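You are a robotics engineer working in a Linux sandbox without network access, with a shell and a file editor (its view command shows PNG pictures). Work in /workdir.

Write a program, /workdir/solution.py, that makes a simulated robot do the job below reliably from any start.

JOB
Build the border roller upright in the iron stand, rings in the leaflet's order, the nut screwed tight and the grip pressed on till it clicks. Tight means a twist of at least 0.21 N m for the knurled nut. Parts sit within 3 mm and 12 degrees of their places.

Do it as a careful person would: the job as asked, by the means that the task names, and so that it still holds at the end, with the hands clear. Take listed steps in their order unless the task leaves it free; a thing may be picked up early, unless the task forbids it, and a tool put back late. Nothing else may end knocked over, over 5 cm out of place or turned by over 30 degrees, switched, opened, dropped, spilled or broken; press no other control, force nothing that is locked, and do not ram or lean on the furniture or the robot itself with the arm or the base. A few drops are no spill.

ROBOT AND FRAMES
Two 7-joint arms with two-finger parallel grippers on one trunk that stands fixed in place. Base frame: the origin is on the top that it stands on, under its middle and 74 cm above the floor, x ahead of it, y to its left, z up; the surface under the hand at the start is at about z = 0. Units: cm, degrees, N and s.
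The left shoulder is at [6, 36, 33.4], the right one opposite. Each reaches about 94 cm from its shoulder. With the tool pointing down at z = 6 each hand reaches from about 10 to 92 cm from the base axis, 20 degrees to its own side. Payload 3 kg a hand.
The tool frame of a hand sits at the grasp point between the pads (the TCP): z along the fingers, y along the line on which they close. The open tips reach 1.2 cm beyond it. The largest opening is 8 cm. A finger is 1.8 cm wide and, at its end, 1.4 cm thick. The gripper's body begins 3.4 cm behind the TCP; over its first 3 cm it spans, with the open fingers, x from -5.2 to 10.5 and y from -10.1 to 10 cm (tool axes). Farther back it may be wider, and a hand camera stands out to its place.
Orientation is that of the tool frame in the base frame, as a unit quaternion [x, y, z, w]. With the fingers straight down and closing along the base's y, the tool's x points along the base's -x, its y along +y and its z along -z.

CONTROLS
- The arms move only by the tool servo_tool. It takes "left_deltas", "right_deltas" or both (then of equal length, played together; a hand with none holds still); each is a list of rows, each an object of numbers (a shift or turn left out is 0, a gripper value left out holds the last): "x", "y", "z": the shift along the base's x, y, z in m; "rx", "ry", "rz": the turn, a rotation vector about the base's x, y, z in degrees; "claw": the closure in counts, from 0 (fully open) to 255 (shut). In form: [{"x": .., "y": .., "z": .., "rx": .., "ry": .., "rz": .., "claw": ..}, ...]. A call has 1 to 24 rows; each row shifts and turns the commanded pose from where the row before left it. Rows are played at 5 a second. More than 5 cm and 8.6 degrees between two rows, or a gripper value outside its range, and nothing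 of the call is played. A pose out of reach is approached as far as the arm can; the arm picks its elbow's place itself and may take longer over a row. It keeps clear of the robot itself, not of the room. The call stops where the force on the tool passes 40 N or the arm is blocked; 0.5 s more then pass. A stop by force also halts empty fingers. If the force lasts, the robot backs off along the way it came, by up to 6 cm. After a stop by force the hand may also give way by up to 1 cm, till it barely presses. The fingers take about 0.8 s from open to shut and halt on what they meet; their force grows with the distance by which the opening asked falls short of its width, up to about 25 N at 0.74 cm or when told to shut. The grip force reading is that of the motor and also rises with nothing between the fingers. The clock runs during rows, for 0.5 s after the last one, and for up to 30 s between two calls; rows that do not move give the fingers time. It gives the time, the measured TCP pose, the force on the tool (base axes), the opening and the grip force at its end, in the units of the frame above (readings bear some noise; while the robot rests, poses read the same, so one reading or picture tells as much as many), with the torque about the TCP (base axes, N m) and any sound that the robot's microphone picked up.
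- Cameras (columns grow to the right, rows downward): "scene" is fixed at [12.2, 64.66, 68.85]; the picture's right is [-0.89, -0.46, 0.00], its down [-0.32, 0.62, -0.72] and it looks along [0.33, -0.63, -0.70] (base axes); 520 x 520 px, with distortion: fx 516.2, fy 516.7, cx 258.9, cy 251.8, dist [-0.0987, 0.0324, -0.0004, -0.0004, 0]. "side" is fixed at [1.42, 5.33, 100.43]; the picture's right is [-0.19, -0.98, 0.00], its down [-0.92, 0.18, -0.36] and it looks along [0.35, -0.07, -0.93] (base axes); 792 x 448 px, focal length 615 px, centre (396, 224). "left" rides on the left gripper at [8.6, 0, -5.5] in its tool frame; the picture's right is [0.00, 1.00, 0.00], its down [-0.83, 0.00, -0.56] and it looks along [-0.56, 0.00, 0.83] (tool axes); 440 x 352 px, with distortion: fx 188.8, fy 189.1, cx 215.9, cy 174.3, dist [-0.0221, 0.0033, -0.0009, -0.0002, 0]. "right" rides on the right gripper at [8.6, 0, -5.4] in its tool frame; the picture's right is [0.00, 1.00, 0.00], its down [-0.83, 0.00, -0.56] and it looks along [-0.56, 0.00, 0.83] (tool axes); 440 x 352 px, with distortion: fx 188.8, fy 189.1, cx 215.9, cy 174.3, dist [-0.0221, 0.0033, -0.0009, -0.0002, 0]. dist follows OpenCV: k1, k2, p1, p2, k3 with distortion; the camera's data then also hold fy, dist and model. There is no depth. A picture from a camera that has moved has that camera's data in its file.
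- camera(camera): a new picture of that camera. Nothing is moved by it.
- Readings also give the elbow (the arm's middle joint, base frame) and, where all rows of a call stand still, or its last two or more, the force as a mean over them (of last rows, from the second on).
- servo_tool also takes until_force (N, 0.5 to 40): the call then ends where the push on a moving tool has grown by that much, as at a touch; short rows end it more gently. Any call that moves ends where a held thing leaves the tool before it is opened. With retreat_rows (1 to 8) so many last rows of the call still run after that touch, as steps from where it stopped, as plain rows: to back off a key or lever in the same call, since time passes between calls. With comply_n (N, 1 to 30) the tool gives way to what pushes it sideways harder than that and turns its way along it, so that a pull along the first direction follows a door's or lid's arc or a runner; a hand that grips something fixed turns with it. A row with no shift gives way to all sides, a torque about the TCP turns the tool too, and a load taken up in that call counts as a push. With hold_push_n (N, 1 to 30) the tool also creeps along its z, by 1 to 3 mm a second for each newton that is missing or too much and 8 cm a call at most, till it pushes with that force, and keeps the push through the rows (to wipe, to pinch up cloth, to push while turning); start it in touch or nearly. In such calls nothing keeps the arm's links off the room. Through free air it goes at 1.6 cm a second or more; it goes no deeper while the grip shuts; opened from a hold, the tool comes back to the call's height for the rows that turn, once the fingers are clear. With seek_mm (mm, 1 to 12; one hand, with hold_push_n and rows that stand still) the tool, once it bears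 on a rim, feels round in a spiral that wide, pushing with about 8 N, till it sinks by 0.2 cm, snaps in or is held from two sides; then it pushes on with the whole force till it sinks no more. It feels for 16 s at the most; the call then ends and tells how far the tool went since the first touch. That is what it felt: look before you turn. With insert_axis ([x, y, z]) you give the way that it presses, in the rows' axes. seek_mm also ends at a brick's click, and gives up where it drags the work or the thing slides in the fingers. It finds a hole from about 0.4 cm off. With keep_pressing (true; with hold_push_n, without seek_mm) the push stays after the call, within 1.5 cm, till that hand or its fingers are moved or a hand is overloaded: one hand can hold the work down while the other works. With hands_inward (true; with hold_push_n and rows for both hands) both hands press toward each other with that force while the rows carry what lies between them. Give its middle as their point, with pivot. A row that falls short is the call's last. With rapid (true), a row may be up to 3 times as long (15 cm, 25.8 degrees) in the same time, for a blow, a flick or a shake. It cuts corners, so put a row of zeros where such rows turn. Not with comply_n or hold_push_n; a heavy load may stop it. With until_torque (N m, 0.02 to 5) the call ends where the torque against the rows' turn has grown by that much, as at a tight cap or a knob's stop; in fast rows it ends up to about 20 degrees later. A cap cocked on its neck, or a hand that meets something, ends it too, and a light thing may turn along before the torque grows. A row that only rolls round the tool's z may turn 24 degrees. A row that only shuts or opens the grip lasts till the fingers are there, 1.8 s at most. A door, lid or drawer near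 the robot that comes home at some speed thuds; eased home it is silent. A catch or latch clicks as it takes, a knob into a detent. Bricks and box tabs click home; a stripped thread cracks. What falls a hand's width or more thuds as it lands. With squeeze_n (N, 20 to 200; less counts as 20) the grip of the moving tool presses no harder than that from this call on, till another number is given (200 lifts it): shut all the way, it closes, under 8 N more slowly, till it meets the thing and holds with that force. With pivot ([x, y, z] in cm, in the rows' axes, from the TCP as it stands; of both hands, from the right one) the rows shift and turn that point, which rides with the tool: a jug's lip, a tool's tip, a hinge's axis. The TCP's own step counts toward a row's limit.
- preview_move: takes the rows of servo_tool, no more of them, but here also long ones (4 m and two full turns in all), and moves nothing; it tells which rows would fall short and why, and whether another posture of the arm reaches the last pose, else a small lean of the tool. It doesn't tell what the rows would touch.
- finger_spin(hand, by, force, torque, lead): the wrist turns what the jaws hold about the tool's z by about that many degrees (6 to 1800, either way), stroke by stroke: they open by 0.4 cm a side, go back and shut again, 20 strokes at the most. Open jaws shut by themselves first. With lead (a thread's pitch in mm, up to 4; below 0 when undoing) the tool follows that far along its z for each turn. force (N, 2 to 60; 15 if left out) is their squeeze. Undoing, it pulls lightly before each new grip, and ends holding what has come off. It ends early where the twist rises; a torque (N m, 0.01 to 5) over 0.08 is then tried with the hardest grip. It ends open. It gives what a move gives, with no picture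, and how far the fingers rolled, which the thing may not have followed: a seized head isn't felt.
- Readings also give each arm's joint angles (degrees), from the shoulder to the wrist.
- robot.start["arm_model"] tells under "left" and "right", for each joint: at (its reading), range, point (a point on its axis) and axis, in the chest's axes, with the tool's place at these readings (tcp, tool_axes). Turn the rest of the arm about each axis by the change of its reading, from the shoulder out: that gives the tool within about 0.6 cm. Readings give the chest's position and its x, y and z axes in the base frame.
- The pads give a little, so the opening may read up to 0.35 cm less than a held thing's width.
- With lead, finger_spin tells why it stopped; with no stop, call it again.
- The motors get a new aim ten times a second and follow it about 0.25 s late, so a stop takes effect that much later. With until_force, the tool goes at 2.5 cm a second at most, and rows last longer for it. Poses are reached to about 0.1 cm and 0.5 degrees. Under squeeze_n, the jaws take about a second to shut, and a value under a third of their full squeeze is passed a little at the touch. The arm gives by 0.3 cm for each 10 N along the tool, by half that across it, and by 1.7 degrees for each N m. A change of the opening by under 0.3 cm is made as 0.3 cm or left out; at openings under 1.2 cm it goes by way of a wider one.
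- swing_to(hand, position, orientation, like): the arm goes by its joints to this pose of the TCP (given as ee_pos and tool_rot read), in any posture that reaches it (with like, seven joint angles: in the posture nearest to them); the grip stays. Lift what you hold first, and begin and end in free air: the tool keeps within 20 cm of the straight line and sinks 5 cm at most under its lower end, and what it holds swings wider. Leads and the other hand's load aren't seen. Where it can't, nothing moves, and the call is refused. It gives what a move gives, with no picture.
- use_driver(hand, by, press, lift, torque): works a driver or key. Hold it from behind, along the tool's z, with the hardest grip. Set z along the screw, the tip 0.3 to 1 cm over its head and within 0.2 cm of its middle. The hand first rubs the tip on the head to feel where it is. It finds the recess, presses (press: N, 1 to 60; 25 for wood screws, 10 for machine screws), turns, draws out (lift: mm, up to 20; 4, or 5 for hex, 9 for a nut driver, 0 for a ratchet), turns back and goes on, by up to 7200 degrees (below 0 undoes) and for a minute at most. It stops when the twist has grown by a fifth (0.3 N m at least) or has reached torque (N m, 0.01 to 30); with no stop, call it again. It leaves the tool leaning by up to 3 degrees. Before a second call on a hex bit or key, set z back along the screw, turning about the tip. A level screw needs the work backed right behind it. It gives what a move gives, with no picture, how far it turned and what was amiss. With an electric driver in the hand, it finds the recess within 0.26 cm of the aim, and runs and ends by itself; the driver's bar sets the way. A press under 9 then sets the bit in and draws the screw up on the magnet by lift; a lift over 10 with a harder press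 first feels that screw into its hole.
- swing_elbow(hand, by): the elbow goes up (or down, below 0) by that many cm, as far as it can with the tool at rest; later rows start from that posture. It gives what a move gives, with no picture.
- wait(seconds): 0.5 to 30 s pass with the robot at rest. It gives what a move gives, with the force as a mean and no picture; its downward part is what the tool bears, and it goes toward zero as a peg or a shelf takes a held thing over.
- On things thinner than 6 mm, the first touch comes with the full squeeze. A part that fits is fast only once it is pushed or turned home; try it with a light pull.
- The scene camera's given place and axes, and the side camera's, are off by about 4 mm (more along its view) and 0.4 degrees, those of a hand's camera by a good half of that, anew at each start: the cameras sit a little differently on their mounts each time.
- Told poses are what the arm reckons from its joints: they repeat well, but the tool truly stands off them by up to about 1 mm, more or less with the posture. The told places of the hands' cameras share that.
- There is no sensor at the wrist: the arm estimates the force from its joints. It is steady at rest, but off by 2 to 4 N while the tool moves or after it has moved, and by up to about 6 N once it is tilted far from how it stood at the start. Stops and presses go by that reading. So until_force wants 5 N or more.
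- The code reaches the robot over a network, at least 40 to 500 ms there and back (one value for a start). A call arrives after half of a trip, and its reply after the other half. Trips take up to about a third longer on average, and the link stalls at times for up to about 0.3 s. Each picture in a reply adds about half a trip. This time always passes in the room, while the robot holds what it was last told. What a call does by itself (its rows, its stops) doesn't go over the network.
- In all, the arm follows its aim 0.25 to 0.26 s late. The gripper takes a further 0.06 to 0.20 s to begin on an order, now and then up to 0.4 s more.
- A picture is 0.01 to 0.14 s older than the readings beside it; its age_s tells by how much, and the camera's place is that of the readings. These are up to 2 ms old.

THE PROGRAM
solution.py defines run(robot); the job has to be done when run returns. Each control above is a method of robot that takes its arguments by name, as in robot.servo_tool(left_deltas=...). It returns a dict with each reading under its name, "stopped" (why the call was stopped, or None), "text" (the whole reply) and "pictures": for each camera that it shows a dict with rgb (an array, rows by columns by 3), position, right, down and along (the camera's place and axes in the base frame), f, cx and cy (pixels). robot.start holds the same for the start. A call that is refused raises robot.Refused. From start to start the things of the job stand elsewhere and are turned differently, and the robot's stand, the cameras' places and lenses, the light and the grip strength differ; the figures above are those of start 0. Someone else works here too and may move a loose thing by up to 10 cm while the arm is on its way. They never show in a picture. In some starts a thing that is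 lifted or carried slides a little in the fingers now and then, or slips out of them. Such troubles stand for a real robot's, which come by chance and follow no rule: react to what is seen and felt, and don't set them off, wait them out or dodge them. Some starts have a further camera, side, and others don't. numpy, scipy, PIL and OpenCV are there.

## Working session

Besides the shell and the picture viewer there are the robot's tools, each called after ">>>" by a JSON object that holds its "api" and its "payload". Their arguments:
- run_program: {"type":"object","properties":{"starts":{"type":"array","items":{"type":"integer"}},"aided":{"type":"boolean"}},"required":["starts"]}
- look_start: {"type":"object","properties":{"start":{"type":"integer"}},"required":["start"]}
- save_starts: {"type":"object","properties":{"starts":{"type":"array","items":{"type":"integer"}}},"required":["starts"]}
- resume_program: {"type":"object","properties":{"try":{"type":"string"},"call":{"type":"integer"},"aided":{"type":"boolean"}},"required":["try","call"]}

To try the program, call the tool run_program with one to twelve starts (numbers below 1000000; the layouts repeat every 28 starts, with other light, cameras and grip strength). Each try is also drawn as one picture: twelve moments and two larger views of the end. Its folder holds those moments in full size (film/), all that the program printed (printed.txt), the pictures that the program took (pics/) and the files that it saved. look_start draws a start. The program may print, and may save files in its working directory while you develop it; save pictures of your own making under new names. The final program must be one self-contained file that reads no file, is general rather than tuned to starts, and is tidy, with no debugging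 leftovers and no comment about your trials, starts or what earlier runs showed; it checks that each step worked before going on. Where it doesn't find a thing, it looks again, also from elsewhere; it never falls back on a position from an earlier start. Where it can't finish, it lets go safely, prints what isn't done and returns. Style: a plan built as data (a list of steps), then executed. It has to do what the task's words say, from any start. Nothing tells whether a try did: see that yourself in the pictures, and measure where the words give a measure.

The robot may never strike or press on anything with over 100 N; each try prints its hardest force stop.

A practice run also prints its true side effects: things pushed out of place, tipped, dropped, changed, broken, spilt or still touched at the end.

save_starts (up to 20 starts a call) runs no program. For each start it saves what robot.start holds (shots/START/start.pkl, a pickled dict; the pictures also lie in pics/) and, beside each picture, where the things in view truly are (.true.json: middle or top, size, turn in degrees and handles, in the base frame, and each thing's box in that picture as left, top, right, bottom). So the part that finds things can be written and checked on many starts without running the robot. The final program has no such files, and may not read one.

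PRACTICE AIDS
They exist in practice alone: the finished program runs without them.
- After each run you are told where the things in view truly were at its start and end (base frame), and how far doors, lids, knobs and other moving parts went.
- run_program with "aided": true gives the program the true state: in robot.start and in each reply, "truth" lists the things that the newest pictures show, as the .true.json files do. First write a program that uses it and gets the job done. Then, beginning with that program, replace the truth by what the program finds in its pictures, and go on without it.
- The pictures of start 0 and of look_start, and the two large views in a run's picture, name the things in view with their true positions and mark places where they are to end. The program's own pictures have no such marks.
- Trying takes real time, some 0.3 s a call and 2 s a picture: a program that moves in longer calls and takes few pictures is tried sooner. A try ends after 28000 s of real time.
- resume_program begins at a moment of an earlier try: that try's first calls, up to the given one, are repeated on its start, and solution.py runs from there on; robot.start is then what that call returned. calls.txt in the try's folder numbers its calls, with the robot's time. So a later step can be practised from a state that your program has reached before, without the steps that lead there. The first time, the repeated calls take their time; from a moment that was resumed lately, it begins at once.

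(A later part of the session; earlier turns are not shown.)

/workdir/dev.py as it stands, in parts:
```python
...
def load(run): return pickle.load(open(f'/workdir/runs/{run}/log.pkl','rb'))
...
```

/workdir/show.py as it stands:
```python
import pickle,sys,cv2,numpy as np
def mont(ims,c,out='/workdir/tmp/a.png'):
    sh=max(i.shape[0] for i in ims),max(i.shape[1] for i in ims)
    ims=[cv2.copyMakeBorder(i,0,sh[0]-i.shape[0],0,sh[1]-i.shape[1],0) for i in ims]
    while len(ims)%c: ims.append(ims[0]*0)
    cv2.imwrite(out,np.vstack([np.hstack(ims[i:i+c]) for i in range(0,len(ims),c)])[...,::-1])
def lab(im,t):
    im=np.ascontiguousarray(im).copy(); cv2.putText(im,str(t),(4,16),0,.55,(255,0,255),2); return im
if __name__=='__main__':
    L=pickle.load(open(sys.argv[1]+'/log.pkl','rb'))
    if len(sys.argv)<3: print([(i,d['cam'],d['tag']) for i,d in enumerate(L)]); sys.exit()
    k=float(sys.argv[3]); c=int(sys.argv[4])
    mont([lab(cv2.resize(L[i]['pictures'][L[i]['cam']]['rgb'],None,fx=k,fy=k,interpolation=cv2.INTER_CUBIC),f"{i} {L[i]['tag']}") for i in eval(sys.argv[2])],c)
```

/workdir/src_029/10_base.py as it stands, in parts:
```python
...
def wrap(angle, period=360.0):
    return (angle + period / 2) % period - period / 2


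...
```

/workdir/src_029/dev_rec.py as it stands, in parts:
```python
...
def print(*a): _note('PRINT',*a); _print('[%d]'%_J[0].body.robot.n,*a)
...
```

View /workdir/runs/030_start245/film.png

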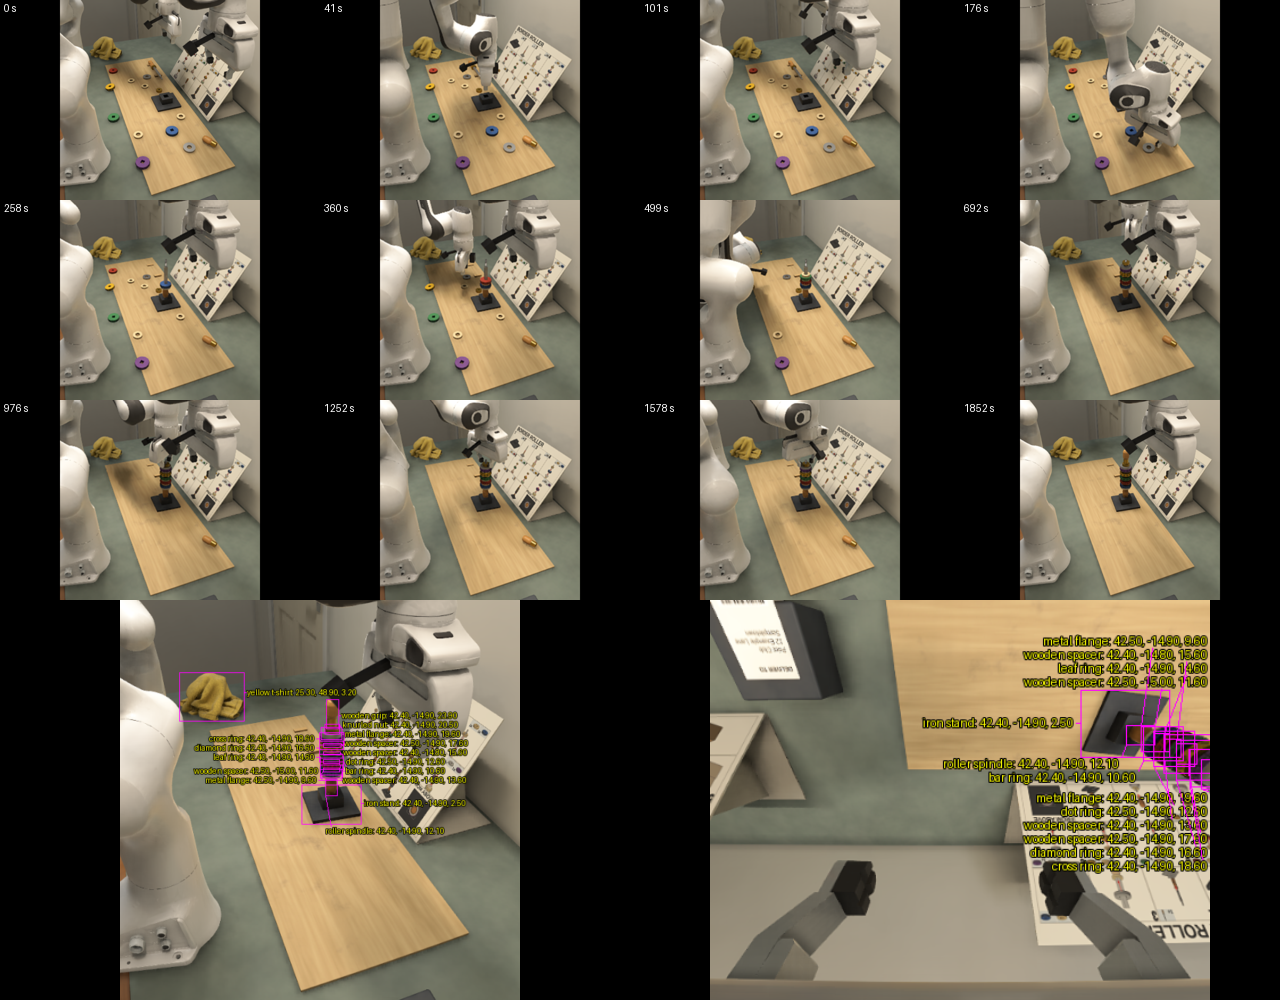

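```bash
cd /workdir && for r in runs/030_*; do echo -n "$r: "; grep finger_spin $r/calls.txt | awk '{printf "%s@%s ",$1,$2}'; echo; done; python3 - <<'EOF'
import pickle,glob
for run in sorted(glob.glob('/workdir/runs/029*'))[:12]:
    C=pickle.load(open(run+'/calls.pkl','rb')); print(run[-8:])
    for n,name,k,r,tag in C:
        if name=='finger_spin':
            h=k['hand']; t=[l for l in r['text'].split('\n') if 'roll' in l or 'twist' in l]
            print('  ',n,h[0],k['by'],k['torque'],'z%.2f'%r[h+'_ee_pos'][2],'|'.join(t)[:210])
EOF
sed -n 350,358p runs/030_start245/calls.txt; cat src/dev_rec.py
```

```text
runs/030_start224: 378@816.7 379@871.8 382@929.0 384@946.2 387@987.2 390@1011.6 
runs/030_start227: 371@690.7 374@747.0 377@801.6 380@816.9 381@833.0 383@846.6 
runs/030_start228: 385@739.6 387@793.8 389@848.0 391@873.4 393@910.3 395@924.2 
runs/030_start233: 380@743.1 383@796.9 386@851.4 387@864.1 388@900.6 392@915.7 
runs/030_start236: 389@715.4 392@768.5 393@821.5 398@838.0 399@883.7 402@898.1 
runs/030_start237: 364@733.9 366@790.0 369@829.3 372@866.1 374@882.0 
runs/030_start238: 376@770.3 378@824.2 380@877.6 383@901.8 386@939.1 389@954.1 
runs/030_start241: 365@717.2 366@767.6 368@819.8 370@833.7 372@871.0 375@885.1 
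runs/030_start244: 382@716.2 384@769.9 386@824.0 389@838.5 392@878.8 395@893.1 
runs/030_start245: 357@743.4 360@796.7 363@850.9 365@916.1 366@976.5 367@1037.5 370@1101.6 372@1155.9 404@1251.8 406@1288.4 409@1357.6 411@1402.0 413@1470.6 414@1515.8 416@1577.5 418@1615.1 420@1677.1 423@1717.4 426@1781.7 
runs/030_start246: 424@777.9 426@831.4 428@885.0 430@928.0 431@952.8 434@978.6 
runs/030_start248: 428@807.5 430@862.1 432@917.1 434@946.6 436@986.4 439@1015.9 
start141
   357 r 720 0.26 z21.90 fingers rolled: 720.0
   359 r 720 0.26 z21.68 fingers rolled: 720.0
   361 r 720 0.26 z21.45 fingers rolled: 720.0
   363 r 720 0.26 z21.40 fingers rolled: 29.0|stopped: the twist at the wrist rose to the torque asked for
   364 r 420 0.5 z21.27 fingers rolled: 420.0
   366 r 720 0.26 z21.34 fingers rolled: 34.0|stopped: the twist at the wrist rose to the torque asked for
start142
   444 l 720 0.26 z21.87 fingers rolled: 720.0
   446 l 720 0.26 z21.59 fingers rolled: 720.0
   449 l 720 0.26 z21.30 fingers rolled: 720.0
   452 l 720 0.26 z21.39 fingers rolled: 18.0|stopped: the twist at the wrist rose to the torque asked for
   454 l 420 0.5 z21.44 fingers rolled: 241.0|stopped: the twist at the wrist rose to the torque asked for
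   456 l 720 0.26 z21.41 fingers rolled: 18.0|stopped: the twist at the wrist rose to the torque asked for
start146
   387 r 720 0.26 z21.94 fingers rolled: 720.0
   389 r 720 0.26 z21.69 fingers rolled: 720.0
   391 r 720 0.26 z21.51 fingers rolled: 720.0
   392 r 720 0.26 z21.51 fingers rolled: 40.0|stopped: the twist at the wrist rose to the torque asked for
   394 r 420 0.5 z21.29 fingers rolled: 420.0
   396 r 720 0.26 z21.32 fingers rolled: 9.0|stopped: the twist at the wrist rose to the torque asked for
start147
   388 r 720 0.26 z21.80 fingers rolled: 720.0
   393 r 720 0.26 z21.37 fingers rolled: 720.0
   396 r 720 0.26 z21.26 fingers rolled: 720.0
   398 r 720 0.26 z21.30 fingers rolled: 90.0|stopped: the twist at the wrist rose to the torque asked for
   400 r 420 0.5 z21.23 fingers rolled: 420.0
   402 r 720 0.26 z21.38 fingers rolled: 24.0|stopped: the twist at the wrist rose to the torque asked for
start148
   392 r 720 0.26 z22.03 fingers rolled: 720.0
   393 r 720 0.26 z21.89 fingers rolled: 720.0
   395 r 720 0.26 z21.67 fingers rolled: 720.0
   397 r 720 0.26 z21.57 fingers rolled: 465.0|stopped: the twist at the wrist rose to the torque asked for
   398 r 420 0.5 z21.58 fingers rolled: 420.0
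   399 r 720 0.26 z21.60 fingers rolled: 452.0|stopped: the twist at the wrist rose to the torque asked for
start150
   354 r 720 0.26 z21.95 fingers rolled: 720.0
   357 r 720 0.26 z21.61 fingers rolled: 720.0
   359 r 720 0.26 z21.30 fingers rolled: 720.0
   362 r 720 0.26 z21.35 fingers rolled: 11.0|stopped: the twist at the wrist rose to the torque asked for
   364 r 420 0.5 z21.29 fingers rolled: 420.0
   367 r 720 0.26 z21.44 fingers rolled: 7.0|stopped: the twist at the wrist rose to the torque asked for
start155
   402 r 720 0.26 z21.76 fingers rolled: 720.0
   404 r 720 0.26 z21.47 fingers rolled: 720.0
   407 r 720 0.26 z21.20 fingers rolled: 720.0
   409 r 720 0.26 z21.39 fingers rolled: 57.0|stopped: the twist at the wrist rose to the torque asked for
   410 r 420 0.5 z21.22 fingers rolled: 420.0
   414 r 720 0.26 z21.32 fingers rolled: 276.0|stopped: the twist at the wrist rose to the torque asked for
start156
   383 r 720 0.26 z21.93 fingers rolled: 720.0
   384 r 720 0.26 z21.62 fingers rolled: 720.0
   386 r 720 0.26 z21.29 fingers rolled: 720.0
   388 r 720 0.26 z21.36 fingers rolled: 49.0|stopped: the twist at the wrist rose to the torque asked for
   389 r 420 0.5 z21.28 fingers rolled: 420.0
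   391 r 720 0.26 z21.34 fingers rolled: 8.0|stopped: the twist at the wrist rose to the torque asked for
start158
   428 r 720 0.26 z21.94 fingers rolled: 720.0
   431 r 720 0.26 z21.79 fingers rolled: 720.0
   433 r 720 0.26 z21.54 fingers rolled: 720.0
   435 r 720 0.26 z21.39 fingers rolled: 131.0|stopped: the twist at the wrist rose to the torque asked for
   437 r 420 0.5 z21.27 fingers rolled: 420.0
   441 r 720 0.26 z21.43 fingers rolled: 43.0|stopped: the twist at the wrist rose to the torque asked for
start159
   388 r 720 0.26 z21.90 fingers rolled: 720.0
   390 r 720 0.26 z21.60 fingers rolled: 720.0
   392 r 720 0.26 z21.33 fingers rolled: 720.0
   394 r 720 0.26 z21.39 fingers rolled: 29.0|stopped: the twist at the wrist rose to the torque asked for
   395 r 420 0.5 z21.26 fingers rolled: 420.0
   397 r 720 0.26 z21.44 fingers rolled: 30.0|stopped: the twist at the wrist rose to the torque asked for
start163
   363 r 720 0.26 z22.00 fingers rolled: 720.0
   366 r 720 0.26 z21.68 fingers rolled: 720.0
   368 r 720 0.26 z21.43 fingers rolled: 720.0
   370 r 720 0.26 z21.34 fingers rolled: 106.0|stopped: the twist at the wrist rose to the torque asked for
   372 r 420 0.5 z21.34 fingers rolled: 420.0
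   374 r 720 0.26 z21.31 fingers rolled: 81.0|stopped: the twist at the wrist rose to the torque asked for
start166
   366 r 720 0.26 z21.70 fingers rolled: 720.0
   368 r 720 0.26 z21.39 fingers rolled: 720.0
   371 r 720 0.26 z21.22 fingers rolled: 720.0
   374 r 720 0.26 z21.41 fingers rolled: 37.0|stopped: the twist at the wrist rose to the torque asked for
   375 r 420 0.5 z21.33 fingers rolled: 420.0
   377 r 720 0.26 z21.44 fingers rolled: 30.0|stopped: the twist at the wrist rose to the torque asked for
350 692.2 s servo_tool
351 692.5 s camera
352 694.4 s servo_tool
353 695.4 s servo_tool
354 696.4 s servo_tool
355 699.1 s servo_tool
356 700.6 s servo_tool
357 743.4 s finger_spin
358 744.4 s servo_tool


import pickle as _pickle, time as _time, sys as _sys, traceback as _tb
np.set_printoptions(precision=2,suppress=True,linewidth=200)
_J=[None]; PROBE=False
_NAME={'blue':'bar ring','red':'dot ring','green':'leaf ring','yellow':'diamond ring','purple':'cross ring','flange':'metal flange','spacer':'wooden spacer','nut':'knurled nut','grip':'wooden grip','spindle':'roller spindle','stand':'iron stand'}
def _plain(o):
    if isinstance(o,Pose): return ('Pose',o.pos,o.rot)
    if isinstance(o,Part): return ('Part',o.kind,o.name,_plain(o.pose),o.score)
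    if isinstance(o,Hold): return ('Hold',o.hand,_plain(o.part),_plain(o.in_hand),o.width)
    if isinstance(o,dict): return {k:_plain(v) for k,v in o.items()}
    if isinstance(o,list): return [_plain(v) for v in o]
    if isinstance(o,tuple): return tuple(_plain(v) for v in o)
    return o
def _snap():
    j=_J[0]
    return _plain({**{k:v for k,v in vars(j).items() if k not in('body','overview')},'leaflet':j.body.room.leaflet}) if j else None
def _where():
    f=_sys._getframe(2); out=[]
    while f and f.f_code.co_name not in('carry_out','_run'):
        if not f.f_code.co_name.startswith(('_','<')) and f.f_code.co_name not in('call','look','looks','g','w'): out.append(f.f_code.co_name)
        f=f.f_back
    return '/'.join(out[::-1])
class _Rec:
    def __init__(s,robot):
        s._r=robot; s.start=robot.start; s.Refused=robot.Refused; s.log=[]; s.state=dict(robot.start); s.n=0; s.calls=[]
    def __getattr__(s,name):
        f=getattr(s._r,name)
        def g(**k):
            r=f(**k); s.n+=1; s.state.update(r); tag=_where()
            s.calls.append((s.n,name,k,{a:b for a,b in r.items() if a not in('pictures',)},tag))
            if name=='camera': s.log.append({**s.state,'cam':k['camera'],'tag':tag,'call':s.n,'job':_snap()})
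            heard=[l[:110] for l in r['text'].split('\n') if l.startswith('heard') or 'out of reach' in l]
            if heard or r.get('stopped'): _note('   [%d]'%s.n,tag,heard,r.get('fingers rolled',''),r.get('strokes',''),[(t['yaw']) for t in r.get('truth') or [] if name=='finger_spin' and t['name'] in('knurled nut','roller spindle','iron stand')],(r.get('stopped') or '')[:130].replace('the force on the tool changed by as much as was asked; the commanded pose now lies on the row','touch')[:110],r.get(_J[0].hand+'_force'))
            return r
        return g
_notes=[]
def _note(*a): _notes.append(' '.join(str(x) for x in a))
def _true(job,name,near):
    c=[t for t in job.body.state.get('truth') or [] if t['name']==_NAME[name]]
    return min(c,key=lambda t:np.linalg.norm(np.array(t['centre'])-near)) if c else None
def _wrap(owner,name,after):
    f=owner[name] if isinstance(owner,dict) else getattr(owner,name)
    def w(*a,**k):
        r=f(*a,**k)
        try: after(r,*a)
        except Exception as e: _note('hook',name,repr(e))
        return r
    if isinstance(owner,dict): owner[name]=w
    else: setattr(owner,name,w)
def _err(job,name,p):
    t=_true(job,name,p); return '' if t is None else 'err %s yaw %s tilt %s'%(p-t['centre'],t['yaw'],t['tilt'])
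_wrap(Job,'__init__',lambda r,j,*a:_J.__setitem__(0,j))
_wrap(Job,'refit_loose',lambda r,j,p,v:_note('  loose',p.name,p.middle,'tilt %.0f'%p.pose.tilt,_err(j,p.name,p.middle)))
_wrap(Job,'refit_held',lambda r,j,*a:_note('  held',j.hold.in_hand.pos,j.hold.in_hand.axis,'tilt %.1f yaw %.0f'%(j.held_pose().tilt,j.held_pose().yaw),_err(j,j.hold.part.name,j.held_pose().apply(Z*j.hold.part.shape[-1].high/2))))
_wrap(Job,'refit_stand',lambda r,j,v:_note('  stand',r,j.stand.pose.pos,'%.1f'%j.stand.pose.yaw,['%.2f'%agreement(SHAPES['stand'],[j.stand.pose],[w])[0] for w in v],_err(j,'stand',j.stand.pose.apply(1.9*Z))))
_wrap(Job,'refit_tower',lambda r,j,*a:_note('  tower',j.tower.pos,_err(j,'spindle',j.tower.apply(10.5*Z))))
_wrap(Job,'find_parts',lambda r,j,*a:_note('  parts',len(j.loose),'of',len(j.unbuilt),[(p.name,round(float(p.score),2)) for p in j.loose],'stand',j.stand.pose.pos))
_wrap(globals(),'fit_held',lambda r,*a:_note('  fit_held score %.2f'%r[1]))
_wrap(globals(),'fit_tower',lambda r,*a:_note('  fit_tower score %.2f tilt %.1f'%(r[1],r[0].tilt)))
_wrap(globals(),'judge',lambda r,*a:_note('  judge %s %.2f'%(r.name,r.score)) if _sys._getframe(2).f_code.co_name in('refit_loose','refit_stand','erect_spindle') else None)
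_wrap(globals(),'best_grasp',lambda r,j,p,*a:_note('  grasp',p.name,p.middle,'merit %.1f room %.1f'%(r.merit,r.room),r.hand,(r.way.yaw,r.way.pitch,r.way.short,r.way.width),'MAKESHIFT'*r.makeshift))
_wrap(globals(),'height_on_spindle',lambda r,n,s,low,v:_note('  seat',n,'%.2f score %.2f'%(r[0]-low,r[1]),_err(_J[0],n,s.apply(Z*(r[0]+SHAPES[kind_of(n)][-1].high/2)))))
_wrap(globals(),'put_on_stud',lambda r,j,d:_note('  lowered to %.2f of %.2f'%(j.held_pose().pos[2]-j.tower.pos[2],d),j.body.state[j.hand+'_force']))
_wrap(globals(),'read_order',lambda r,*a:_note('  order',r))
def _probe(job):
    b=job.body; h=job.hand
    def rel():
        n=_true(job,'nut',Z); s=_true(job,'spindle',Z); st=_true(job,'stand',Z); return (round(wrap(n['yaw']-s['yaw'])),st and st['yaw']) if n and s else None
    def sweep_(tag,d,n):
        out=[]
        for i in range(n):
            r=b.call('servo_tool',**{h+'_deltas':[{'rz':-float(d)},{'x':0.}]}); out.append((r[h+'_moment'][2],rel()))
        _note('  probe',tag,r[h+'_finger_force'],' '.join('%.2f%s'%(m,'/%d'%q[0] if q else '') for m,q in out),rel())
    reach_down_axis(job,NUT_SEAT+1.45,4.6); sweep_('free',5,3)
    b.set_opening(h,0); sweep_('tight',4,7); sweep_('undo',-8,10); sweep_('redo',5,20)
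    b.set_opening(h,4.6); b.line(h,b.pose(h).shifted(5*Z))
_carry=carry_out
def carry_out(job,step):
    _note('STEP',step.aim,'call',job.body.robot.n,'clock %.0f cpu %.0f real %.0f'%(job.body.state['clock'],_time.process_time()-_T[0],_time.time()-_T[1])); ok=_carry(job,step)
    if ok and PROBE and step.action is tighten_nut: _probe(job)
    return ok
_print=print
def print(*a): _note('PRINT',*a); _print('[%d]'%_J[0].body.robot.n,*a)
_run=run; _T=[0,0]
def run(robot):
    rec=_Rec(robot); _T[:]=_time.process_time(),_time.time()
    try: _run(rec)
    except Exception: _note(_tb.format_exc()); raise
    finally:
        _pickle.dump(rec.log,open('log.pkl','wb')); _pickle.dump(rec.calls,open('calls.pkl','wb')); _pickle.dump(robot.start,open('start.pkl','wb'))
        open('notes.txt','w').write('\n'.join(_notes)+'\n')
        _print('calls %d pictures %d clock %.0f cpu %.0f real %.0f'%(rec.n,len(rec.log),rec.state['clock'],_time.process_time()-_T[0],_time.time()-_T[1]))
```

```bash
cd /workdir && cp solution.py final_030.py && cat > x_nut.py <<'EOF'
import numpy as np
def run(robot):
    s=robot.start
    h=min(('left','right'),key=lambda h:s[h+'_ee_pos'][2])
    print(h,s[h+'_ee_pos'],s[h+'_tool_rot'],s[h+'_joint angles'],s[h+'_width'],s[h+'_moment'],s[h+'_force']); print(s.get('text','')[-500:])
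    def rel(r):
        T={t['name']:t for t in r.get('truth') or []}
        try: return '%d,%d'%((T['knurled nut']['yaw']-T['roller spindle']['yaw']+180)%360-180,T['roller spindle']['yaw'])
        except KeyError: return '?'
    def rows(*r,**k): return robot.servo_tool(**{h+'_deltas':list(r)},**k)
    def sweep(tag,d,n):
        out=[]
        for i in range(n):
            r=rows({'rz':-float(d)},{'x':0.}); out.append('%.2f/%s'%(r[h+'_moment'][2],rel(r)))
        print(tag,r[h+'_finger_force'],r[h+'_width'],r[h+'_force'],' '.join(out))
    sweep('free',5,3); sweep('freeback',-5,3); sweep('free',5,2)
    rows({'claw':255},{'x':0.})
    sweep('tight',4,8); sweep('undo',-6,12); sweep('redo',5,20)
    rows({'claw':100},{'x':0.})
EOF
cp x_nut.py solution.py
```

```text
(no output)
```

>>> {"api": "resume_program", "payload": {"try": "030_start245", "call": 426, "aided": true}}

```text
start 245: the program ran to its end; ended at 1842 s after 50 calls; force stops 0; side effects: none; picture: runs/031_start245/film.png
truly, at the start (base frame, cm): iron stand middle [42.7, -14.9, 2.5], turned -2.0 degrees; roller spindle middle [47.5, 13.0, 2.2], turned -127.0 degrees; metal flange middle [41.3, 9.4, 1.0], turned 163.0 degrees; bar ring middle [38.0, -33.5, 1.2], turned -82.0 degrees; wooden spacer middle [32.3, 8.5, 1.0], turned -62.0 degrees; dot ring middle [25.3, 22.2, 1.2], turned 68.0 degrees; wooden spacer middle [37.5, 1.0, 1.0], turned -90.0 degrees; leaf ring middle [18.1, -17.1, 0.6], turned 77.0 degrees; wooden spacer middle [25.1, -30.8, 1.0], turned 71.0 degrees; diamond ring middle [20.8, 6.4, 1.0], turned 49.0 degrees; wooden spacer middle [44.9, -26.7, 1.0], turned 73.0 degrees; cross ring middle [22.9, -44.1, 1.2], turned -44.0 degrees;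 metal flange middle [40.7, -43.4, 1.0], turned -70.0 degrees; knurled nut middle [43.0, -5.1, 1.1], turned 37.0 degrees; wooden grip middle [48.7, -44.0, 1.9], turned -62.0 degrees; border roller leaflet middle [64.2, -12.0, 13.3], turned -90.0 degrees
truly, at the end (base frame, cm): iron stand middle [42.4, -14.9, 2.5], turned -6.0 degrees; roller spindle middle [42.4, -14.9, 12.1], turned -98.0 degrees; metal flange middle [42.3, -14.9, 19.6], turned 154.0 degrees; bar ring middle [42.4, -14.9, 10.6], turned -98.0 degrees; wooden spacer middle [42.4, -15.0, 11.6], turned -84.0 degrees; dot ring middle [42.4, -14.9, 12.6], turned 82.0 degrees; wooden spacer middle [42.4, -14.9, 13.6], turned -99.0 degrees; leaf ring middle [42.4, -14.9, 14.6], turned 80.0 degrees; wooden spacer middle [42.5, -14.9, 17.6], turned 60.0 degrees; diamond ring middle [42.4, -14.9, 16.6], turned -99.0 degrees; wooden spacer middle [42.4, -14.9, 15.6], turned 44.0 degrees; cross ring middle [42.4, -14.9, 18.6], turned -9.0 degrees; metal flange middle [42.5, -14.9, 9.6], turned -73.0 degrees; knurled nut middle [42.4, -14.9, 20.5], turned -57.0 degrees; wooden grip middle [48.7, -43.9, 1.9], turned 26.0 degrees; border roller board middle [36.8, -12.0, 0.8], turned -90.0 degrees
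right [42.41, -14.89, 21.6] [-0.238, 0.971, -0.001, -0.001] [-6.5, -13.8, 37.6, 150.0, 12.5, 41.8, -6.8] 4.56 [0.11, 0.05, 0.13] [-0.4, -0.5, -2.4]
4.89, 21.6]
right_tool_rot: [-0.238, 0.971, -0.001, -0.001]
right_force: [-0.4, -0.5, -2.4]
right_mean force: [-0.36, -0.49, -2.36]
right_moment: [0.11, 0.05, 0.13]
right_width: 4.56
right_finger_force: 0.0
right_joint angles: [-6.5, -13.8, 37.6, 150.0, 12.5, 41.8, -6.8]
right_elbow: [5.4, -30.89, 65.71]
chest position: [-0.0, -0.01, 33.39]
chest axes: [[1.0, 0.0, 0.0], [0.0, 1.0, 0.0], [0.0, 0.0, 1.0]]
fingers rolled: 292.0
strokes: 7
stopped: the twist at the wrist rose to the torque asked for
free 0.1 4.56 [-0.4, 0.2, -1.8] 0.08/41,-95 0.16/41,-95 0.05/41,-95
freeback 0.1 4.56 [-0.5, -0.4, -0.7] 0.02/41,-95 0.04/41,-95 0.05/41,-95
free 0.1 4.56 [-1.1, -0.3, -0.9] 0.22/41,-95 0.14/41,-95
tight 31.0 2.89 [0.2, -1.1, 1.5] 0.32/41,-98 0.20/41,-98 0.29/41,-98 0.23/41,-98 0.31/41,-98 0.25/41,-98 0.16/41,-98 0.26/41,-98
undo 30.6 2.89 [0.1, 0.7, -1.0] -0.10/41,-93 -0.25/41,-93 -0.06/41,-93 -0.21/41,-93 -0.14/41,-93 -0.13/41,-93 -0.17/41,-93 0.00/41,-93 -0.13/41,-93 -0.12/41,-93 -0.13/41,-93 -0.11/41,-93
redo 31.1 2.89 [-0.2, -0.6, -1.2] 0.02/41,-97 0.14/41,-98 0.27/41,-98 0.12/41,-98 0.12/41,-98 0.23/41,-98 0.22/41,-98 0.20/41,-98 0.33/41,-98 0.00/41,-98 0.12/41,-98 0.26/41,-98 0.11/41,-98 0.20/41,-98 0.36/41,-98 0.19/41,-98 0.21/41,-98 0.22/41,-98 0.12/41,-98 0.21/41,-98
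```

```bash
cd /workdir && cp final_030.py solution.py; grep -l "probe" runs/*/notes.txt; grep -h "probe" runs/*/notes.txt | cut -c1-330 | head -50; ls runs | tr '\n' ' '
```

```text
runs/022_start59/notes.txt
runs/022_start61/notes.txt
runs/022_start73/notes.txt
runs/022_start77/notes.txt
  probe free 0.0 -0.19/82 0.05/82 0.04/82 (82, -93.0)
  probe tight 39.6 -0.03/82 0.21/82 0.25/82 0.21/82 0.16/82 0.13/82 0.04/82 (82, -93.0)
  probe undo 39.8 -0.50/82 -0.32/82 -0.42/83 -0.23/83 -0.31/83 -0.28/83 -0.40/83 -0.33/83 -0.34/83 -0.43/83 (83, -93.0)
  probe redo 40.0 -0.21/82 0.19/83 0.21/83 0.23/83 0.38/83 0.09/83 0.09/83 0.14/83 -0.05/83 -0.01/83 0.00/83 0.22/83 0.13/83 0.18/83 0.08/83 0.12/83 -0.04/83 0.14/83 0.09/83 0.08/82 (82, -93.0)
  probe free 0.1 0.34/-82 0.33/-82 0.24/-82 (-82, -92.0)
  probe tight 25.2 0.54/-83 0.42/-83 0.36/-83 0.48/-82 0.35/-83 0.35/-83 0.46/-82 (-82, -92.0)
  probe undo 26.0 -0.01/-81 0.12/-81 0.13/-81 0.26/-81 0.05/-79 0.05/-79 0.21/-71 0.11/-62 0.08/-54 0.31/-47 (-47, -92.0)
  probe redo 26.3 0.17/-49 0.06/-54 0.11/-59 0.06/-63 0.18/-68 0.21/-73 0.23/-78 0.23/-83 0.30/-88 0.11/-92 -0.06/-97 0.40/-102 0.51/-106 0.27/-110 0.25/-112 0.37/-113 0.48/-114 0.38/-116 0.45/-117 0.41/-117 (-117, -92.0)
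  probe free 0.0 0.01/129 0.03/129 -0.04/129 (129, -72.0)
  probe tight 32.9 0.19/129 0.30/129 0.23/129 0.23/129 0.17/129 0.16/130 0.15/129 (129, -72.0)
  probe undo 32.4 -0.09/132 -0.13/131 -0.20/131 -0.12/131 -0.22/131 -0.26/131 -0.10/131 -0.25/131 -0.18/131 -0.27/132 (132, -72.0)
  probe redo 33.2 -0.02/132 0.20/131 0.24/131 0.24/131 0.30/131 0.28/131 0.12/131 0.15/131 0.27/131 0.30/131 0.22/131 0.33/132 0.32/131 0.24/132 0.35/132 0.19/132 0.22/132 0.28/132 0.11/132 0.27/132 (132, -72.0)
  probe free 0.1 0.17/-157 0.10/-157 0.03/-157 (-157, -3.0)
  probe tight 43.0 0.24/-158 0.37/-161 0.44/-161 0.33/-161 0.25/-161 0.21/-163 0.11/-163 (-163, -3.0)
  probe undo 43.1 -0.09/-160 -0.21/-152 -0.12/-144 0.15/-136 0.11/-127 0.13/-120 -0.21/-111 0.05/-103 0.07/-95 -0.01/-87 (-87, -3.0)
  probe redo 43.5 -0.23/-90 0.01/-95 -0.19/-100 -0.07/-105 -0.10/-110 -0.07/-114 -0.13/-119 0.04/-124 0.13/-129 0.18/-134 0.05/-138 0.15/-143 -0.02/-148 0.11/-152 0.23/-156 0.44/-157 0.42/-160 0.49/-162 0.29/-165 0.39/-165 (-165, -3.0)
003_start4 004_start0 005_start0 007_start0 008_start0 009_start0 010_start0 011_start0 012_start0 013_start0 014_start0 015_start0 016_start0 017_start0 018_start0 019_start0 020_start30 020_start37 020_start45 020_start48 020_start52 020_start55 021_start0 022_start58 022_start59 022_start61 022_start65 022_start69 022_start73 022_start76 022_start77 022_start78 022_start80 022_start81 022_start83 023_start83 024_start83 025_start106 025_start108 025_start109 025_start111 025_start69 025_start73 025_start86 025_start87 025_start89 025_start90 025_start96 025_start98 026_start111 026_start86 026_start87 026_start89 026_start90 026_start96 027_start114 027_start117 027_start118 027_start123 027_start124 027_start136 027_start137 027_start139 028_start114 028_start118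 028_start124 028_start136 028_start137 028_start139 029_start141 029_start142 029_start146 029_start147 029_start148 029_start150 029_start155 029_start156 029_start158 029_start159 029_start163 029_start166 030_start224 030_start227 030_start228 030_start233 030_start236 030_start237 030_start238 030_start241 030_start244 030_start245 030_start246 030_start248 031_start245 
```

```bash
cd /workdir && python3 - <<'EOF'
from dev import *
for run in sorted(glob.glob('/workdir/runs/02[5-9]*')):
    try: C=pickle.load(open(run+'/calls.pkl','rb'))
    except Exception: continue
    out=[];ff=None
    for n,name,k,r,tag in C:
        if tag=='tighten_nut/set_opening' and ff is None:
            h='left' if 'left_deltas' in k else 'right'; ff=(r[h+'_finger_force'],r[h+'_width'])
        if name=='finger_spin':
            T={t['name']:t for t in r.get('truth') or []}
            try: rel='%d'%wrap(T['knurled nut']['yaw']-T['roller spindle']['yaw'])
            except KeyError: rel='?'
            out.append('%d%s/%s'%(r['fingers rolled'],'S'*bool(r['stopped']),rel))
    if out: print(run[-12:],ff,' '.join(out))
EOF
```

```text
026_start111 (38.8, 2.9) 720/89 720/91 720/93 39S/65 420/44 44S/44
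/026_start87 (42.7, 2.88) 720/-168 720/-166 720/-165 42S/170 420/142 8S/142
/026_start89 (29.3, 2.91) 720/137 720/137 720/137 40S/119 420/99 9S/98
027_start117 (41.9, 2.9) 720/136 720/136 720/137 29S/119 420/90 8S/89
027_start123 (39.2, 2.9) 720/-20 720/-19 720/-17 18S/-32 420/-53 30S/-52
027_start124 (43.8, 2.87) 720/-53 720/-52 720/-51 46S/-67 420/-93 8S/-93
029_start141 (37.0, 2.87) 720/85 720/86 720/89 29S/72 420/30 34S/29
029_start142 (39.2, 2.87) 720/141 720/140 720/141 18S/125 241S/106 18S/107
029_start146 (31.0, 2.9) 720/0 720/0 720/1 40S/-21 420/-40 9S/-40
029_start147 (44.0, 2.91) 720/-179 720/-178 720/-178 90S/162 420/137 24S/137
029_start148 (30.0, 2.92) 720/-124 720/-124 720/-124 465S/-171 420/160 452S/147
029_start150 (28.1, 2.9) 720/171 720/173 720/175 11S/156 420/123 7S/122
029_start155 (29.6, 2.92) 720/-172 720/-170 720/-168 57S/179 420/146 276S/141
029_start156 (45.1, 2.92) 720/51 720/51 720/50 49S/40 420/20 8S/20
029_start158 (39.8, 2.9) 720/-133 720/-133 720/-131 131S/-157 420/-180 43S/-180
029_start159 (28.3, 2.9) 720/166 720/166 720/168 29S/143 420/117 30S/117
029_start163 (31.7, 2.88) 720/-137 720/-136 720/-136 106S/-159 420/-170 81S/-162
029_start166 (28.0, 2.9) 720/-63 720/-63 720/-63 37S/-73 420/-88 30S/-87
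```

```bash
cd /workdir && cat > x_nut.py <<'EOF'
import numpy as np
def run(robot):
    s=robot.start
    h=min(('left','right'),key=lambda h:s[h+'_ee_pos'][2]); S={'r':s}
    def rel(r):
        T={t['name']:t for t in r.get('truth') or []}
        try: return '%d,%d'%((T['knurled nut']['yaw']-T['roller spindle']['yaw']+180)%360-180,T['roller spindle']['yaw'])
        except KeyError: return '?'
    def rows(*r,**k):
        S['r']=robot.servo_tool(**{h+'_deltas':list(r)},**k); return S['r']
    def height(z):
        for _ in range(3): rows({'z':(z-S['r'][h+'_ee_pos'][2])/100*.8},{'x':0.})
    def spin(by,tq,**k):
        r=S['r']=robot.finger_spin(hand=h,by=by,force=60,torque=tq,**k)
        print('  spin',by,tq,k,'->',r['fingers rolled'],r.get('strokes'),r['stopped'] and r['stopped'][:40],rel(r),'z',r[h+'_ee_pos'][2],'t',r['clock'])
    for z in (21.6,21.45,21.3,21.22):
        height(z); r=rows({'claw':255},{'x':0.}); print('z',r[h+'_ee_pos'],r[h+'_width'],r[h+'_finger_force'],r[h+'_force'],rel(r))
        for tq in (.2,.26,.32,.4):
            height(z); spin(120,tq,lead=0.01)
    rows({'claw':100},{'x':0.})
EOF
cp x_nut.py solution.py
```

```text
(no output)
```

>>> {"api": "resume_program", "payload": {"try": "030_start245", "call": 426, "aided": true}}

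```text
start 245: the program ran to its end; ended at 2141 s after 81 calls; force stops 0; side effects: none; picture: runs/032_start245/film.png
truly, at the start (base frame, cm): iron stand middle [42.7, -14.9, 2.5], turned -2.0 degrees; roller spindle middle [47.5, 13.0, 2.2], turned -127.0 degrees; metal flange middle [41.3, 9.4, 1.0], turned 163.0 degrees; bar ring middle [38.0, -33.5, 1.2], turned -82.0 degrees; wooden spacer middle [32.3, 8.5, 1.0], turned -62.0 degrees; dot ring middle [25.3, 22.2, 1.2], turned 68.0 degrees; wooden spacer middle [37.5, 1.0, 1.0], turned -90.0 degrees; leaf ring middle [18.1, -17.1, 0.6], turned 77.0 degrees; wooden spacer middle [25.1, -30.8, 1.0], turned 71.0 degrees; diamond ring middle [20.8, 6.4, 1.0], turned 49.0 degrees; wooden spacer middle [44.9, -26.7, 1.0], turned 73.0 degrees; cross ring middle [22.9, -44.1, 1.2], turned -44.0 degrees; metal flange middle [40.7, -43.4, 1.0], turned -70.0 degrees; knurled nut middle [43.0, -5.1, 1.1], turned 37.0 degrees; wooden grip middle [48.7, -44.0, 1.9], turned -62.0 degrees; border roller leaflet middle [64.2, -12.0, 13.3], turned -90.0 degrees
truly, at the end (base frame, cm): iron stand middle [42.4, -14.9, 2.5], turned -7.0 degrees; roller spindle middle [42.4, -14.9, 12.1], turned -99.0 degrees; metal flange middle [42.4, -14.9, 19.6], turned 153.0 degrees; bar ring middle [42.4, -14.9, 10.6], turned -98.0 degrees; wooden spacer middle [42.5, -15.0, 11.6], turned -85.0 degrees; dot ring middle [42.5, -14.9, 12.6], turned 82.0 degrees; wooden spacer middle [42.4, -14.9, 13.6], turned -100.0 degrees; leaf ring middle [42.4, -14.9, 14.6], turned 80.0 degrees; wooden spacer middle [42.5, -14.9, 17.6], turned 59.0 degrees; diamond ring middle [42.4, -14.9, 16.6], turned -99.0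 degrees; wooden spacer middle [42.5, -14.9, 15.6], turned 44.0 degrees; cross ring middle [42.4, -14.9, 18.6], turned -9.0 degrees; metal flange middle [42.5, -14.9, 9.6], turned -74.0 degrees; knurled nut middle [42.4, -14.9, 20.5], turned -58.0 degrees; wooden grip middle [48.7, -43.9, 1.9], turned 26.0 degrees; border roller board middle [36.8, -12.0, 0.8], turned -90.0 degrees
z [42.41, -14.89, 21.6] 2.85 31.0 [-0.5, -0.7, -2.1] 41,-95
  spin 120 0.2 {'lead': 0.01} -> 2.0 2 the twist at the wrist rose to the torqu 41,-94 z 21.59 t 1803.2
  spin 120 0.26 {'lead': 0.01} -> 59.0 2 the twist at the wrist rose to the torqu 41,-95 z 21.59 t 1824.0
  spin 120 0.32 {'lead': 0.01} -> 120.0 3 None 41,-98 z 21.64 t 1847.2
  spin 120 0.4 {'lead': 0.01} -> 120.0 3 None 41,-98 z 21.63 t 1871.3
z [42.44, -14.91, 21.43] 2.89 30.8 [0.1, 0.3, -0.3] 41,-98
  spin 120 0.2 {'lead': 0.01} -> 2.0 2 the twist at the wrist rose to the torqu 41,-96 z 21.34 t 1895.0
  spin 120 0.26 {'lead': 0.01} -> 20.0 2 the twist at the wrist rose to the torqu 41,-97 z 21.43 t 1913.2
  spin 120 0.32 {'lead': 0.01} -> 120.0 2 None 41,-98 z 21.5 t 1937.2
  spin 120 0.4 {'lead': 0.01} -> 120.0 2 None 41,-98 z 21.46 t 1960.4
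z [42.53, -14.92, 21.31] 2.92 31.2 [-0.2, -0.2, -1.0] 41,-98
  spin 120 0.2 {'lead': 0.01} -> 8.0 2 the twist at the wrist rose to the torqu 41,-95 z 21.29 t 1981.9
  spin 120 0.26 {'lead': 0.01} -> 7.0 2 the twist at the wrist rose to the torqu 41,-96 z 21.27 t 1999.5
  spin 120 0.32 {'lead': 0.01} -> 120.0 2 None 42,-99 z 21.32 t 2021.7
  spin 120 0.4 {'lead': 0.01} -> 120.0 2 None 42,-99 z 21.31 t 2045.0
z [42.44, -14.89, 21.21] 2.92 30.7 [-0.1, -0.1, 1.2] 42,-99
  spin 120 0.2 {'lead': 0.01} -> 2.0 2 the twist at the wrist rose to the torqu 41,-96 z 21.25 t 2069.2
  spin 120 0.26 {'lead': 0.01} -> 25.0 2 the twist at the wrist rose to the torqu 41,-98 z 21.21 t 2095.4
  spin 120 0.32 {'lead': 0.01} -> 120.0 2 None 41,-99 z 21.24 t 2117.5
  spin 120 0.4 {'lead': 0.01} -> 120.0 2 None 41,-99 z 21.22 t 2139.5
```

```bash
cd /workdir && cp final_030.py solution.py
```

```text
(no output)
```

```bash
cd /workdir && cat > x_nut.py <<'EOF'
import numpy as np
def run(robot):
    s=robot.start
    h=min(('left','right'),key=lambda h:s[h+'_ee_pos'][2]); S={'r':s,'sum':0.}
    print(h,s[h+'_ee_pos'],s[h+'_width'],s[h+'_finger_force'])
    def rel(r):
        T={t['name']:t for t in r.get('truth') or []}
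        try: return '%d,%d'%((T['knurled nut']['yaw']-T['roller spindle']['yaw']+180)%360-180,T['roller spindle']['yaw'])
        except KeyError: return '?'
    def rows(*r,**k):
        S['r']=robot.servo_tool(**{h+'_deltas':list(r)},**k); return S['r']
    def spin(by,tq,force=60):
        r=S['r']=robot.finger_spin(hand=h,by=by,force=force,torque=tq,lead=1.25); S['sum']+=r['fingers rolled']
        print('  spin',by,tq,'->',r['fingers rolled'],r.get('strokes'),'STOP'*bool(r['stopped']),rel(r),'z',r[h+'_ee_pos'][2],'sum',S['sum'])
        return r['stopped']
    print(rel(rows({'x':0.})))
    for tq in (.03,.05,.07,.09,.11,.13,.16): spin(200,tq)
    while S['sum']<2000: spin(min(720,2100-S['sum']),.26,25)
    for tq in (.09,.09,.12,.12,.15,.15,.18,.18,.21,.21,.24,.24,.27,.3,.35,.4,.5): spin(100,tq)
    spin(420,.5)
    rows({'claw':100},{'x':0.})
EOF
cp x_nut.py solution.py; grep -n -m2 -B2 finger_spin runs/029_start156/calls.txt
```

```text
381-381 685.4 s servo_tool
382-382 686.8 s servo_tool
383:383 739.9 s finger_spin
384:384 793.1 s finger_spin
```

>>> {"api": "resume_program", "payload": {"try": "030_start245", "call": 356, "aided": true}}

```text
start 245: the program ran to its end; ended at 1269 s after 29 calls; force stops 0; side effects: none; picture: runs/033_start245/film.png
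truly, at the start (base frame, cm): iron stand middle [42.7, -14.9, 2.5], turned -2.0 degrees; roller spindle middle [47.5, 13.0, 2.2], turned -127.0 degrees; metal flange middle [41.3, 9.4, 1.0], turned 163.0 degrees; bar ring middle [38.0, -33.5, 1.2], turned -82.0 degrees; wooden spacer middle [32.3, 8.5, 1.0], turned -62.0 degrees; dot ring middle [25.3, 22.2, 1.2], turned 68.0 degrees; wooden spacer middle [37.5, 1.0, 1.0], turned -90.0 degrees; leaf ring middle [18.1, -17.1, 0.6], turned 77.0 degrees; wooden spacer middle [25.1, -30.8, 1.0], turned 71.0 degrees; diamond ring middle [20.8, 6.4, 1.0], turned 49.0 degrees; wooden spacer middle [44.9, -26.7, 1.0], turned 73.0 degrees; cross ring middle [22.9, -44.1, 1.2], turned -44.0 degrees; metal flange middle [40.7, -43.4, 1.0], turned -70.0 degrees; knurled nut middle [43.0, -5.1, 1.1], turned 37.0 degrees; wooden grip middle [48.7, -44.0, 1.9], turned -62.0 degrees; border roller leaflet middle [64.2, -12.0, 13.3], turned -90.0 degrees
truly, at the end (base frame, cm): iron stand middle [42.4, -14.9, 2.5], turned -3.0 degrees; roller spindle middle [42.5, -15.0, 12.1], turned -94.0 degrees; metal flange middle [42.3, -14.9, 19.6], turned 158.0 degrees; bar ring middle [42.4, -14.9, 10.6], turned -93.0 degrees; wooden spacer middle [42.5, -15.0, 11.6], turned -80.0 degrees; dot ring middle [42.5, -14.9, 12.6], turned 87.0 degrees; wooden spacer middle [42.4, -14.9, 13.6], turned -95.0 degrees; leaf ring middle [42.4, -14.9, 14.6], turned 85.0 degrees; wooden spacer middle [42.5, -15.0, 17.6], turned 64.0 degrees; diamond ring middle [42.4, -14.9, 16.6], turned -95.0 degrees; wooden spacer middle [42.5, -14.9, 15.6], turned 49.0 degrees; cross ring middle [42.4, -14.9, 18.6], turned -5.0 degrees; metal flange middle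 [42.5, -14.9, 9.6], turned -69.0 degrees; knurled nut middle [42.5, -15.0, 20.5], turned 14.0 degrees; wooden grip middle [48.7, -43.9, 1.9], turned 26.0 degrees; border roller board middle [36.8, -12.0, 0.8], turned -90.0 degrees
left [42.48, -14.82, 22.29] 2.85 30.7
146,-92
  spin 200 0.03 -> 2.0 2 STOP 139,-93 z 22.28 sum 2.0
  spin 200 0.05 -> 200.0 4  -69,-94 z 22.27 sum 202.0
  spin 200 0.07 -> 200.0 2  91,-94 z 22.22 sum 402.0
  spin 200 0.09 -> 200.0 3  -108,-94 z 22.16 sum 602.0
  spin 200 0.11 -> 200.0 3  53,-95 z 22.17 sum 802.0
  spin 200 0.13 -> 200.0 3  -146,-95 z 22.09 sum 1002.0
  spin 200 0.16 -> 200.0 3  14,-94 z 22.12 sum 1202.0
  spin 720 0.26 -> 720.0 6  16,-94 z 22.04 sum 1922.0
  spin 178.0 0.26 -> 178.0 3  -161,-94 z 21.99 sum 2100.0
  spin 100 0.09 -> 32.0 2 STOP 146,-92 z 21.97 sum 2132.0
  spin 100 0.09 -> 2.0 2 STOP 142,-93 z 21.95 sum 2134.0
  spin 100 0.12 -> 2.0 2 STOP 138,-92 z 21.93 sum 2136.0
  spin 100 0.12 -> 2.0 2 STOP 139,-93 z 21.92 sum 2138.0
  spin 100 0.15 -> 2.0 2 STOP 138,-92 z 21.87 sum 2140.0
  spin 100 0.15 -> 2.0 2 STOP 137,-93 z 21.87 sum 2142.0
  spin 100 0.18 -> 2.0 2 STOP 140,-93 z 21.85 sum 2144.0
  spin 100 0.18 -> 2.0 2 STOP 136,-91 z 21.8 sum 2146.0
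  spin 100 0.21 -> 18.0 2 STOP 130,-92 z 21.76 sum 2164.0
  spin 100 0.21 -> 18.0 2 STOP 126,-92 z 21.75 sum 2182.0
  spin 100 0.24 -> 2.0 2 STOP 127,-92 z 21.7 sum 2184.0
  spin 100 0.24 -> 2.0 2 STOP 125,-92 z 21.71 sum 2186.0
  spin 100 0.27 -> 30.0 2 STOP 123,-92 z 21.69 sum 2216.0
  spin 100 0.3 -> 100.0 4  119,-95 z 21.76 sum 2316.0
  spin 100 0.35 -> 100.0 2  115,-95 z 21.82 sum 2416.0
  spin 100 0.4 -> 100.0 2  115,-95 z 21.85 sum 2516.0
  spin 100 0.5 -> 100.0 3  114,-95 z 21.87 sum 2616.0
  spin 420 0.5 -> 420.0 4  108,-94 z 22.04 sum 3036.0
```

>>> {"api": "resume_program", "payload": {"try": "029_start156", "call": 382, "aided": true}}

```text
start 156: the program ran to its end; ended at 1248 s after 29 calls; force stops 0; side effects: none; picture: runs/034_start156/film.png
truly, at the start (base frame, cm): iron stand middle [36.8, 4.7, 2.5], turned -89.0 degrees; roller spindle middle [47.1, 29.8, 2.2], turned -99.0 degrees; metal flange middle [36.5, 19.9, 1.0], turned -66.0 degrees; bar ring middle [38.0, -16.7, 1.2], turned -81.0 degrees; wooden spacer middle [32.8, 43.5, 1.0], turned -134.0 degrees; dot ring middle [30.5, 33.2, 1.2], turned -170.0 degrees; wooden spacer middle [46.3, 10.5, 1.0], turned -131.0 degrees; leaf ring middle [36.1, -6.6, 1.2], turned 96.0 degrees; wooden spacer middle [21.7, -31.8, 0.9], turned 116.0 degrees; diamond ring middle [17.0, 15.5, 0.6], turned 148.0 degrees; wooden spacer middle [49.6, -11.9, 1.0], turned 119.0 degrees; cross ring middle [24.1, -13.1, 1.2], turned -49.0 degrees; metal flange middle [46.5, -26.7, 1.0], turned 156.0 degrees; knurled nut middle [48.9, -4.4, 1.1], turned 128.0 degrees; wooden grip middle [56.8, -26.2, 1.3], turned 2.0 degrees; border roller leaflet middle [64.2, 2.5, 13.3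], turned -90.0 degrees
truly, at the end (base frame, cm): iron stand middle [36.8, 4.8, 2.5], turned -90.0 degrees; roller spindle middle [36.8, 4.8, 12.1], turned 87.0 degrees; metal flange middle [36.8, 4.8, 9.6], turned -75.0 degrees; bar ring middle [36.8, 4.7, 10.6], turned -94.0 degrees; wooden spacer middle [36.8, 4.7, 13.6], turned -149.0 degrees; dot ring middle [36.8, 4.7, 12.6], turned 178.0 degrees; wooden spacer middle [36.8, 4.8, 15.6], turned -148.0 degrees; leaf ring middle [36.8, 4.7, 14.6], turned 88.0 degrees; wooden spacer middle [36.9, 4.7, 17.6], turned 105.0 degrees; diamond ring middle [36.8, 4.7, 16.6], turned 178.0 degrees; wooden spacer middle [36.8, 4.7, 11.6], turned 146.0 degrees; cross ring middle [36.8, 4.7, 18.6], turned -93.0 degrees; metal flange middle [36.9, 4.7, 19.6], turned 163.0 degrees; knurled nut middle [36.8, 4.8, 20.5], turned 85.0 degrees; wooden grip middle [56.8, -26.2, 1.3], turned 2.0 degrees; border roller board middle [36.8, 4.7, 0.8], turned -89.0 degrees
right [36.81, 4.74, 22.2] 2.92 44.6
49,90
  spin 200 0.03 -> 2.0 2 STOP 47,90 z 22.19 sum 2.0
  spin 200 0.05 -> 200.0 4  -152,89 z 22.07 sum 202.0
  spin 200 0.07 -> 200.0 4  9,89 z 21.96 sum 402.0
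  spin 200 0.09 -> 200.0 2  170,88 z 21.85 sum 602.0
  spin 200 0.11 -> 200.0 3  -30,88 z 21.74 sum 802.0
  spin 200 0.13 -> 200.0 3  129,88 z 21.65 sum 1002.0
  spin 200 0.16 -> 200.0 3  -70,88 z 21.54 sum 1202.0
  spin 720 0.26 -> 720.0 6  -71,88 z 21.27 sum 1922.0
  spin 178.0 0.26 -> 178.0 3  110,89 z 21.23 sum 2100.0
  spin 100 0.09 -> 48.0 2 STOP 50,91 z 21.2 sum 2148.0
  spin 100 0.09 -> 2.0 2 STOP 39,92 z 21.21 sum 2150.0
  spin 100 0.12 -> 2.0 2 STOP 31,91 z 21.19 sum 2152.0
  spin 100 0.12 -> 3.0 2 STOP 24,92 z 21.2 sum 2155.0
  spin 100 0.15 -> 2.0 2 STOP 17,90 z 21.18 sum 2157.0
  spin 100 0.15 -> 2.0 2 STOP 15,91 z 21.19 sum 2159.0
  spin 100 0.18 -> 2.0 2 STOP 14,90 z 21.22 sum 2161.0
  spin 100 0.18 -> 3.0 2 STOP 14,91 z 21.2 sum 2164.0
  spin 100 0.21 -> 2.0 2 STOP 13,91 z 21.18 sum 2166.0
  spin 100 0.21 -> 2.0 2 STOP 13,91 z 21.18 sum 2168.0
  spin 100 0.24 -> 2.0 2 STOP 13,92 z 21.22 sum 2170.0
  spin 100 0.24 -> 2.0 2 STOP 13,91 z 21.2 sum 2172.0
  spin 100 0.27 -> 2.0 2 STOP 13,91 z 21.18 sum 2174.0
  spin 100 0.3 -> 3.0 2 STOP 12,92 z 21.22 sum 2177.0
  spin 100 0.35 -> 12.0 2 STOP 11,92 z 21.2 sum 2189.0
  spin 100 0.4 -> 16.0 2 STOP 12,91 z 21.17 sum 2205.0
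  spin 100 0.5 -> 100.0 3  2,88 z 21.19 sum 2305.0
  spin 420 0.5 -> 330.0 6  -2,87 z 21.22 sum 2635.0
```

```bash
cd /workdir && cp final_030.py solution.py
```

```text
(no output)
```

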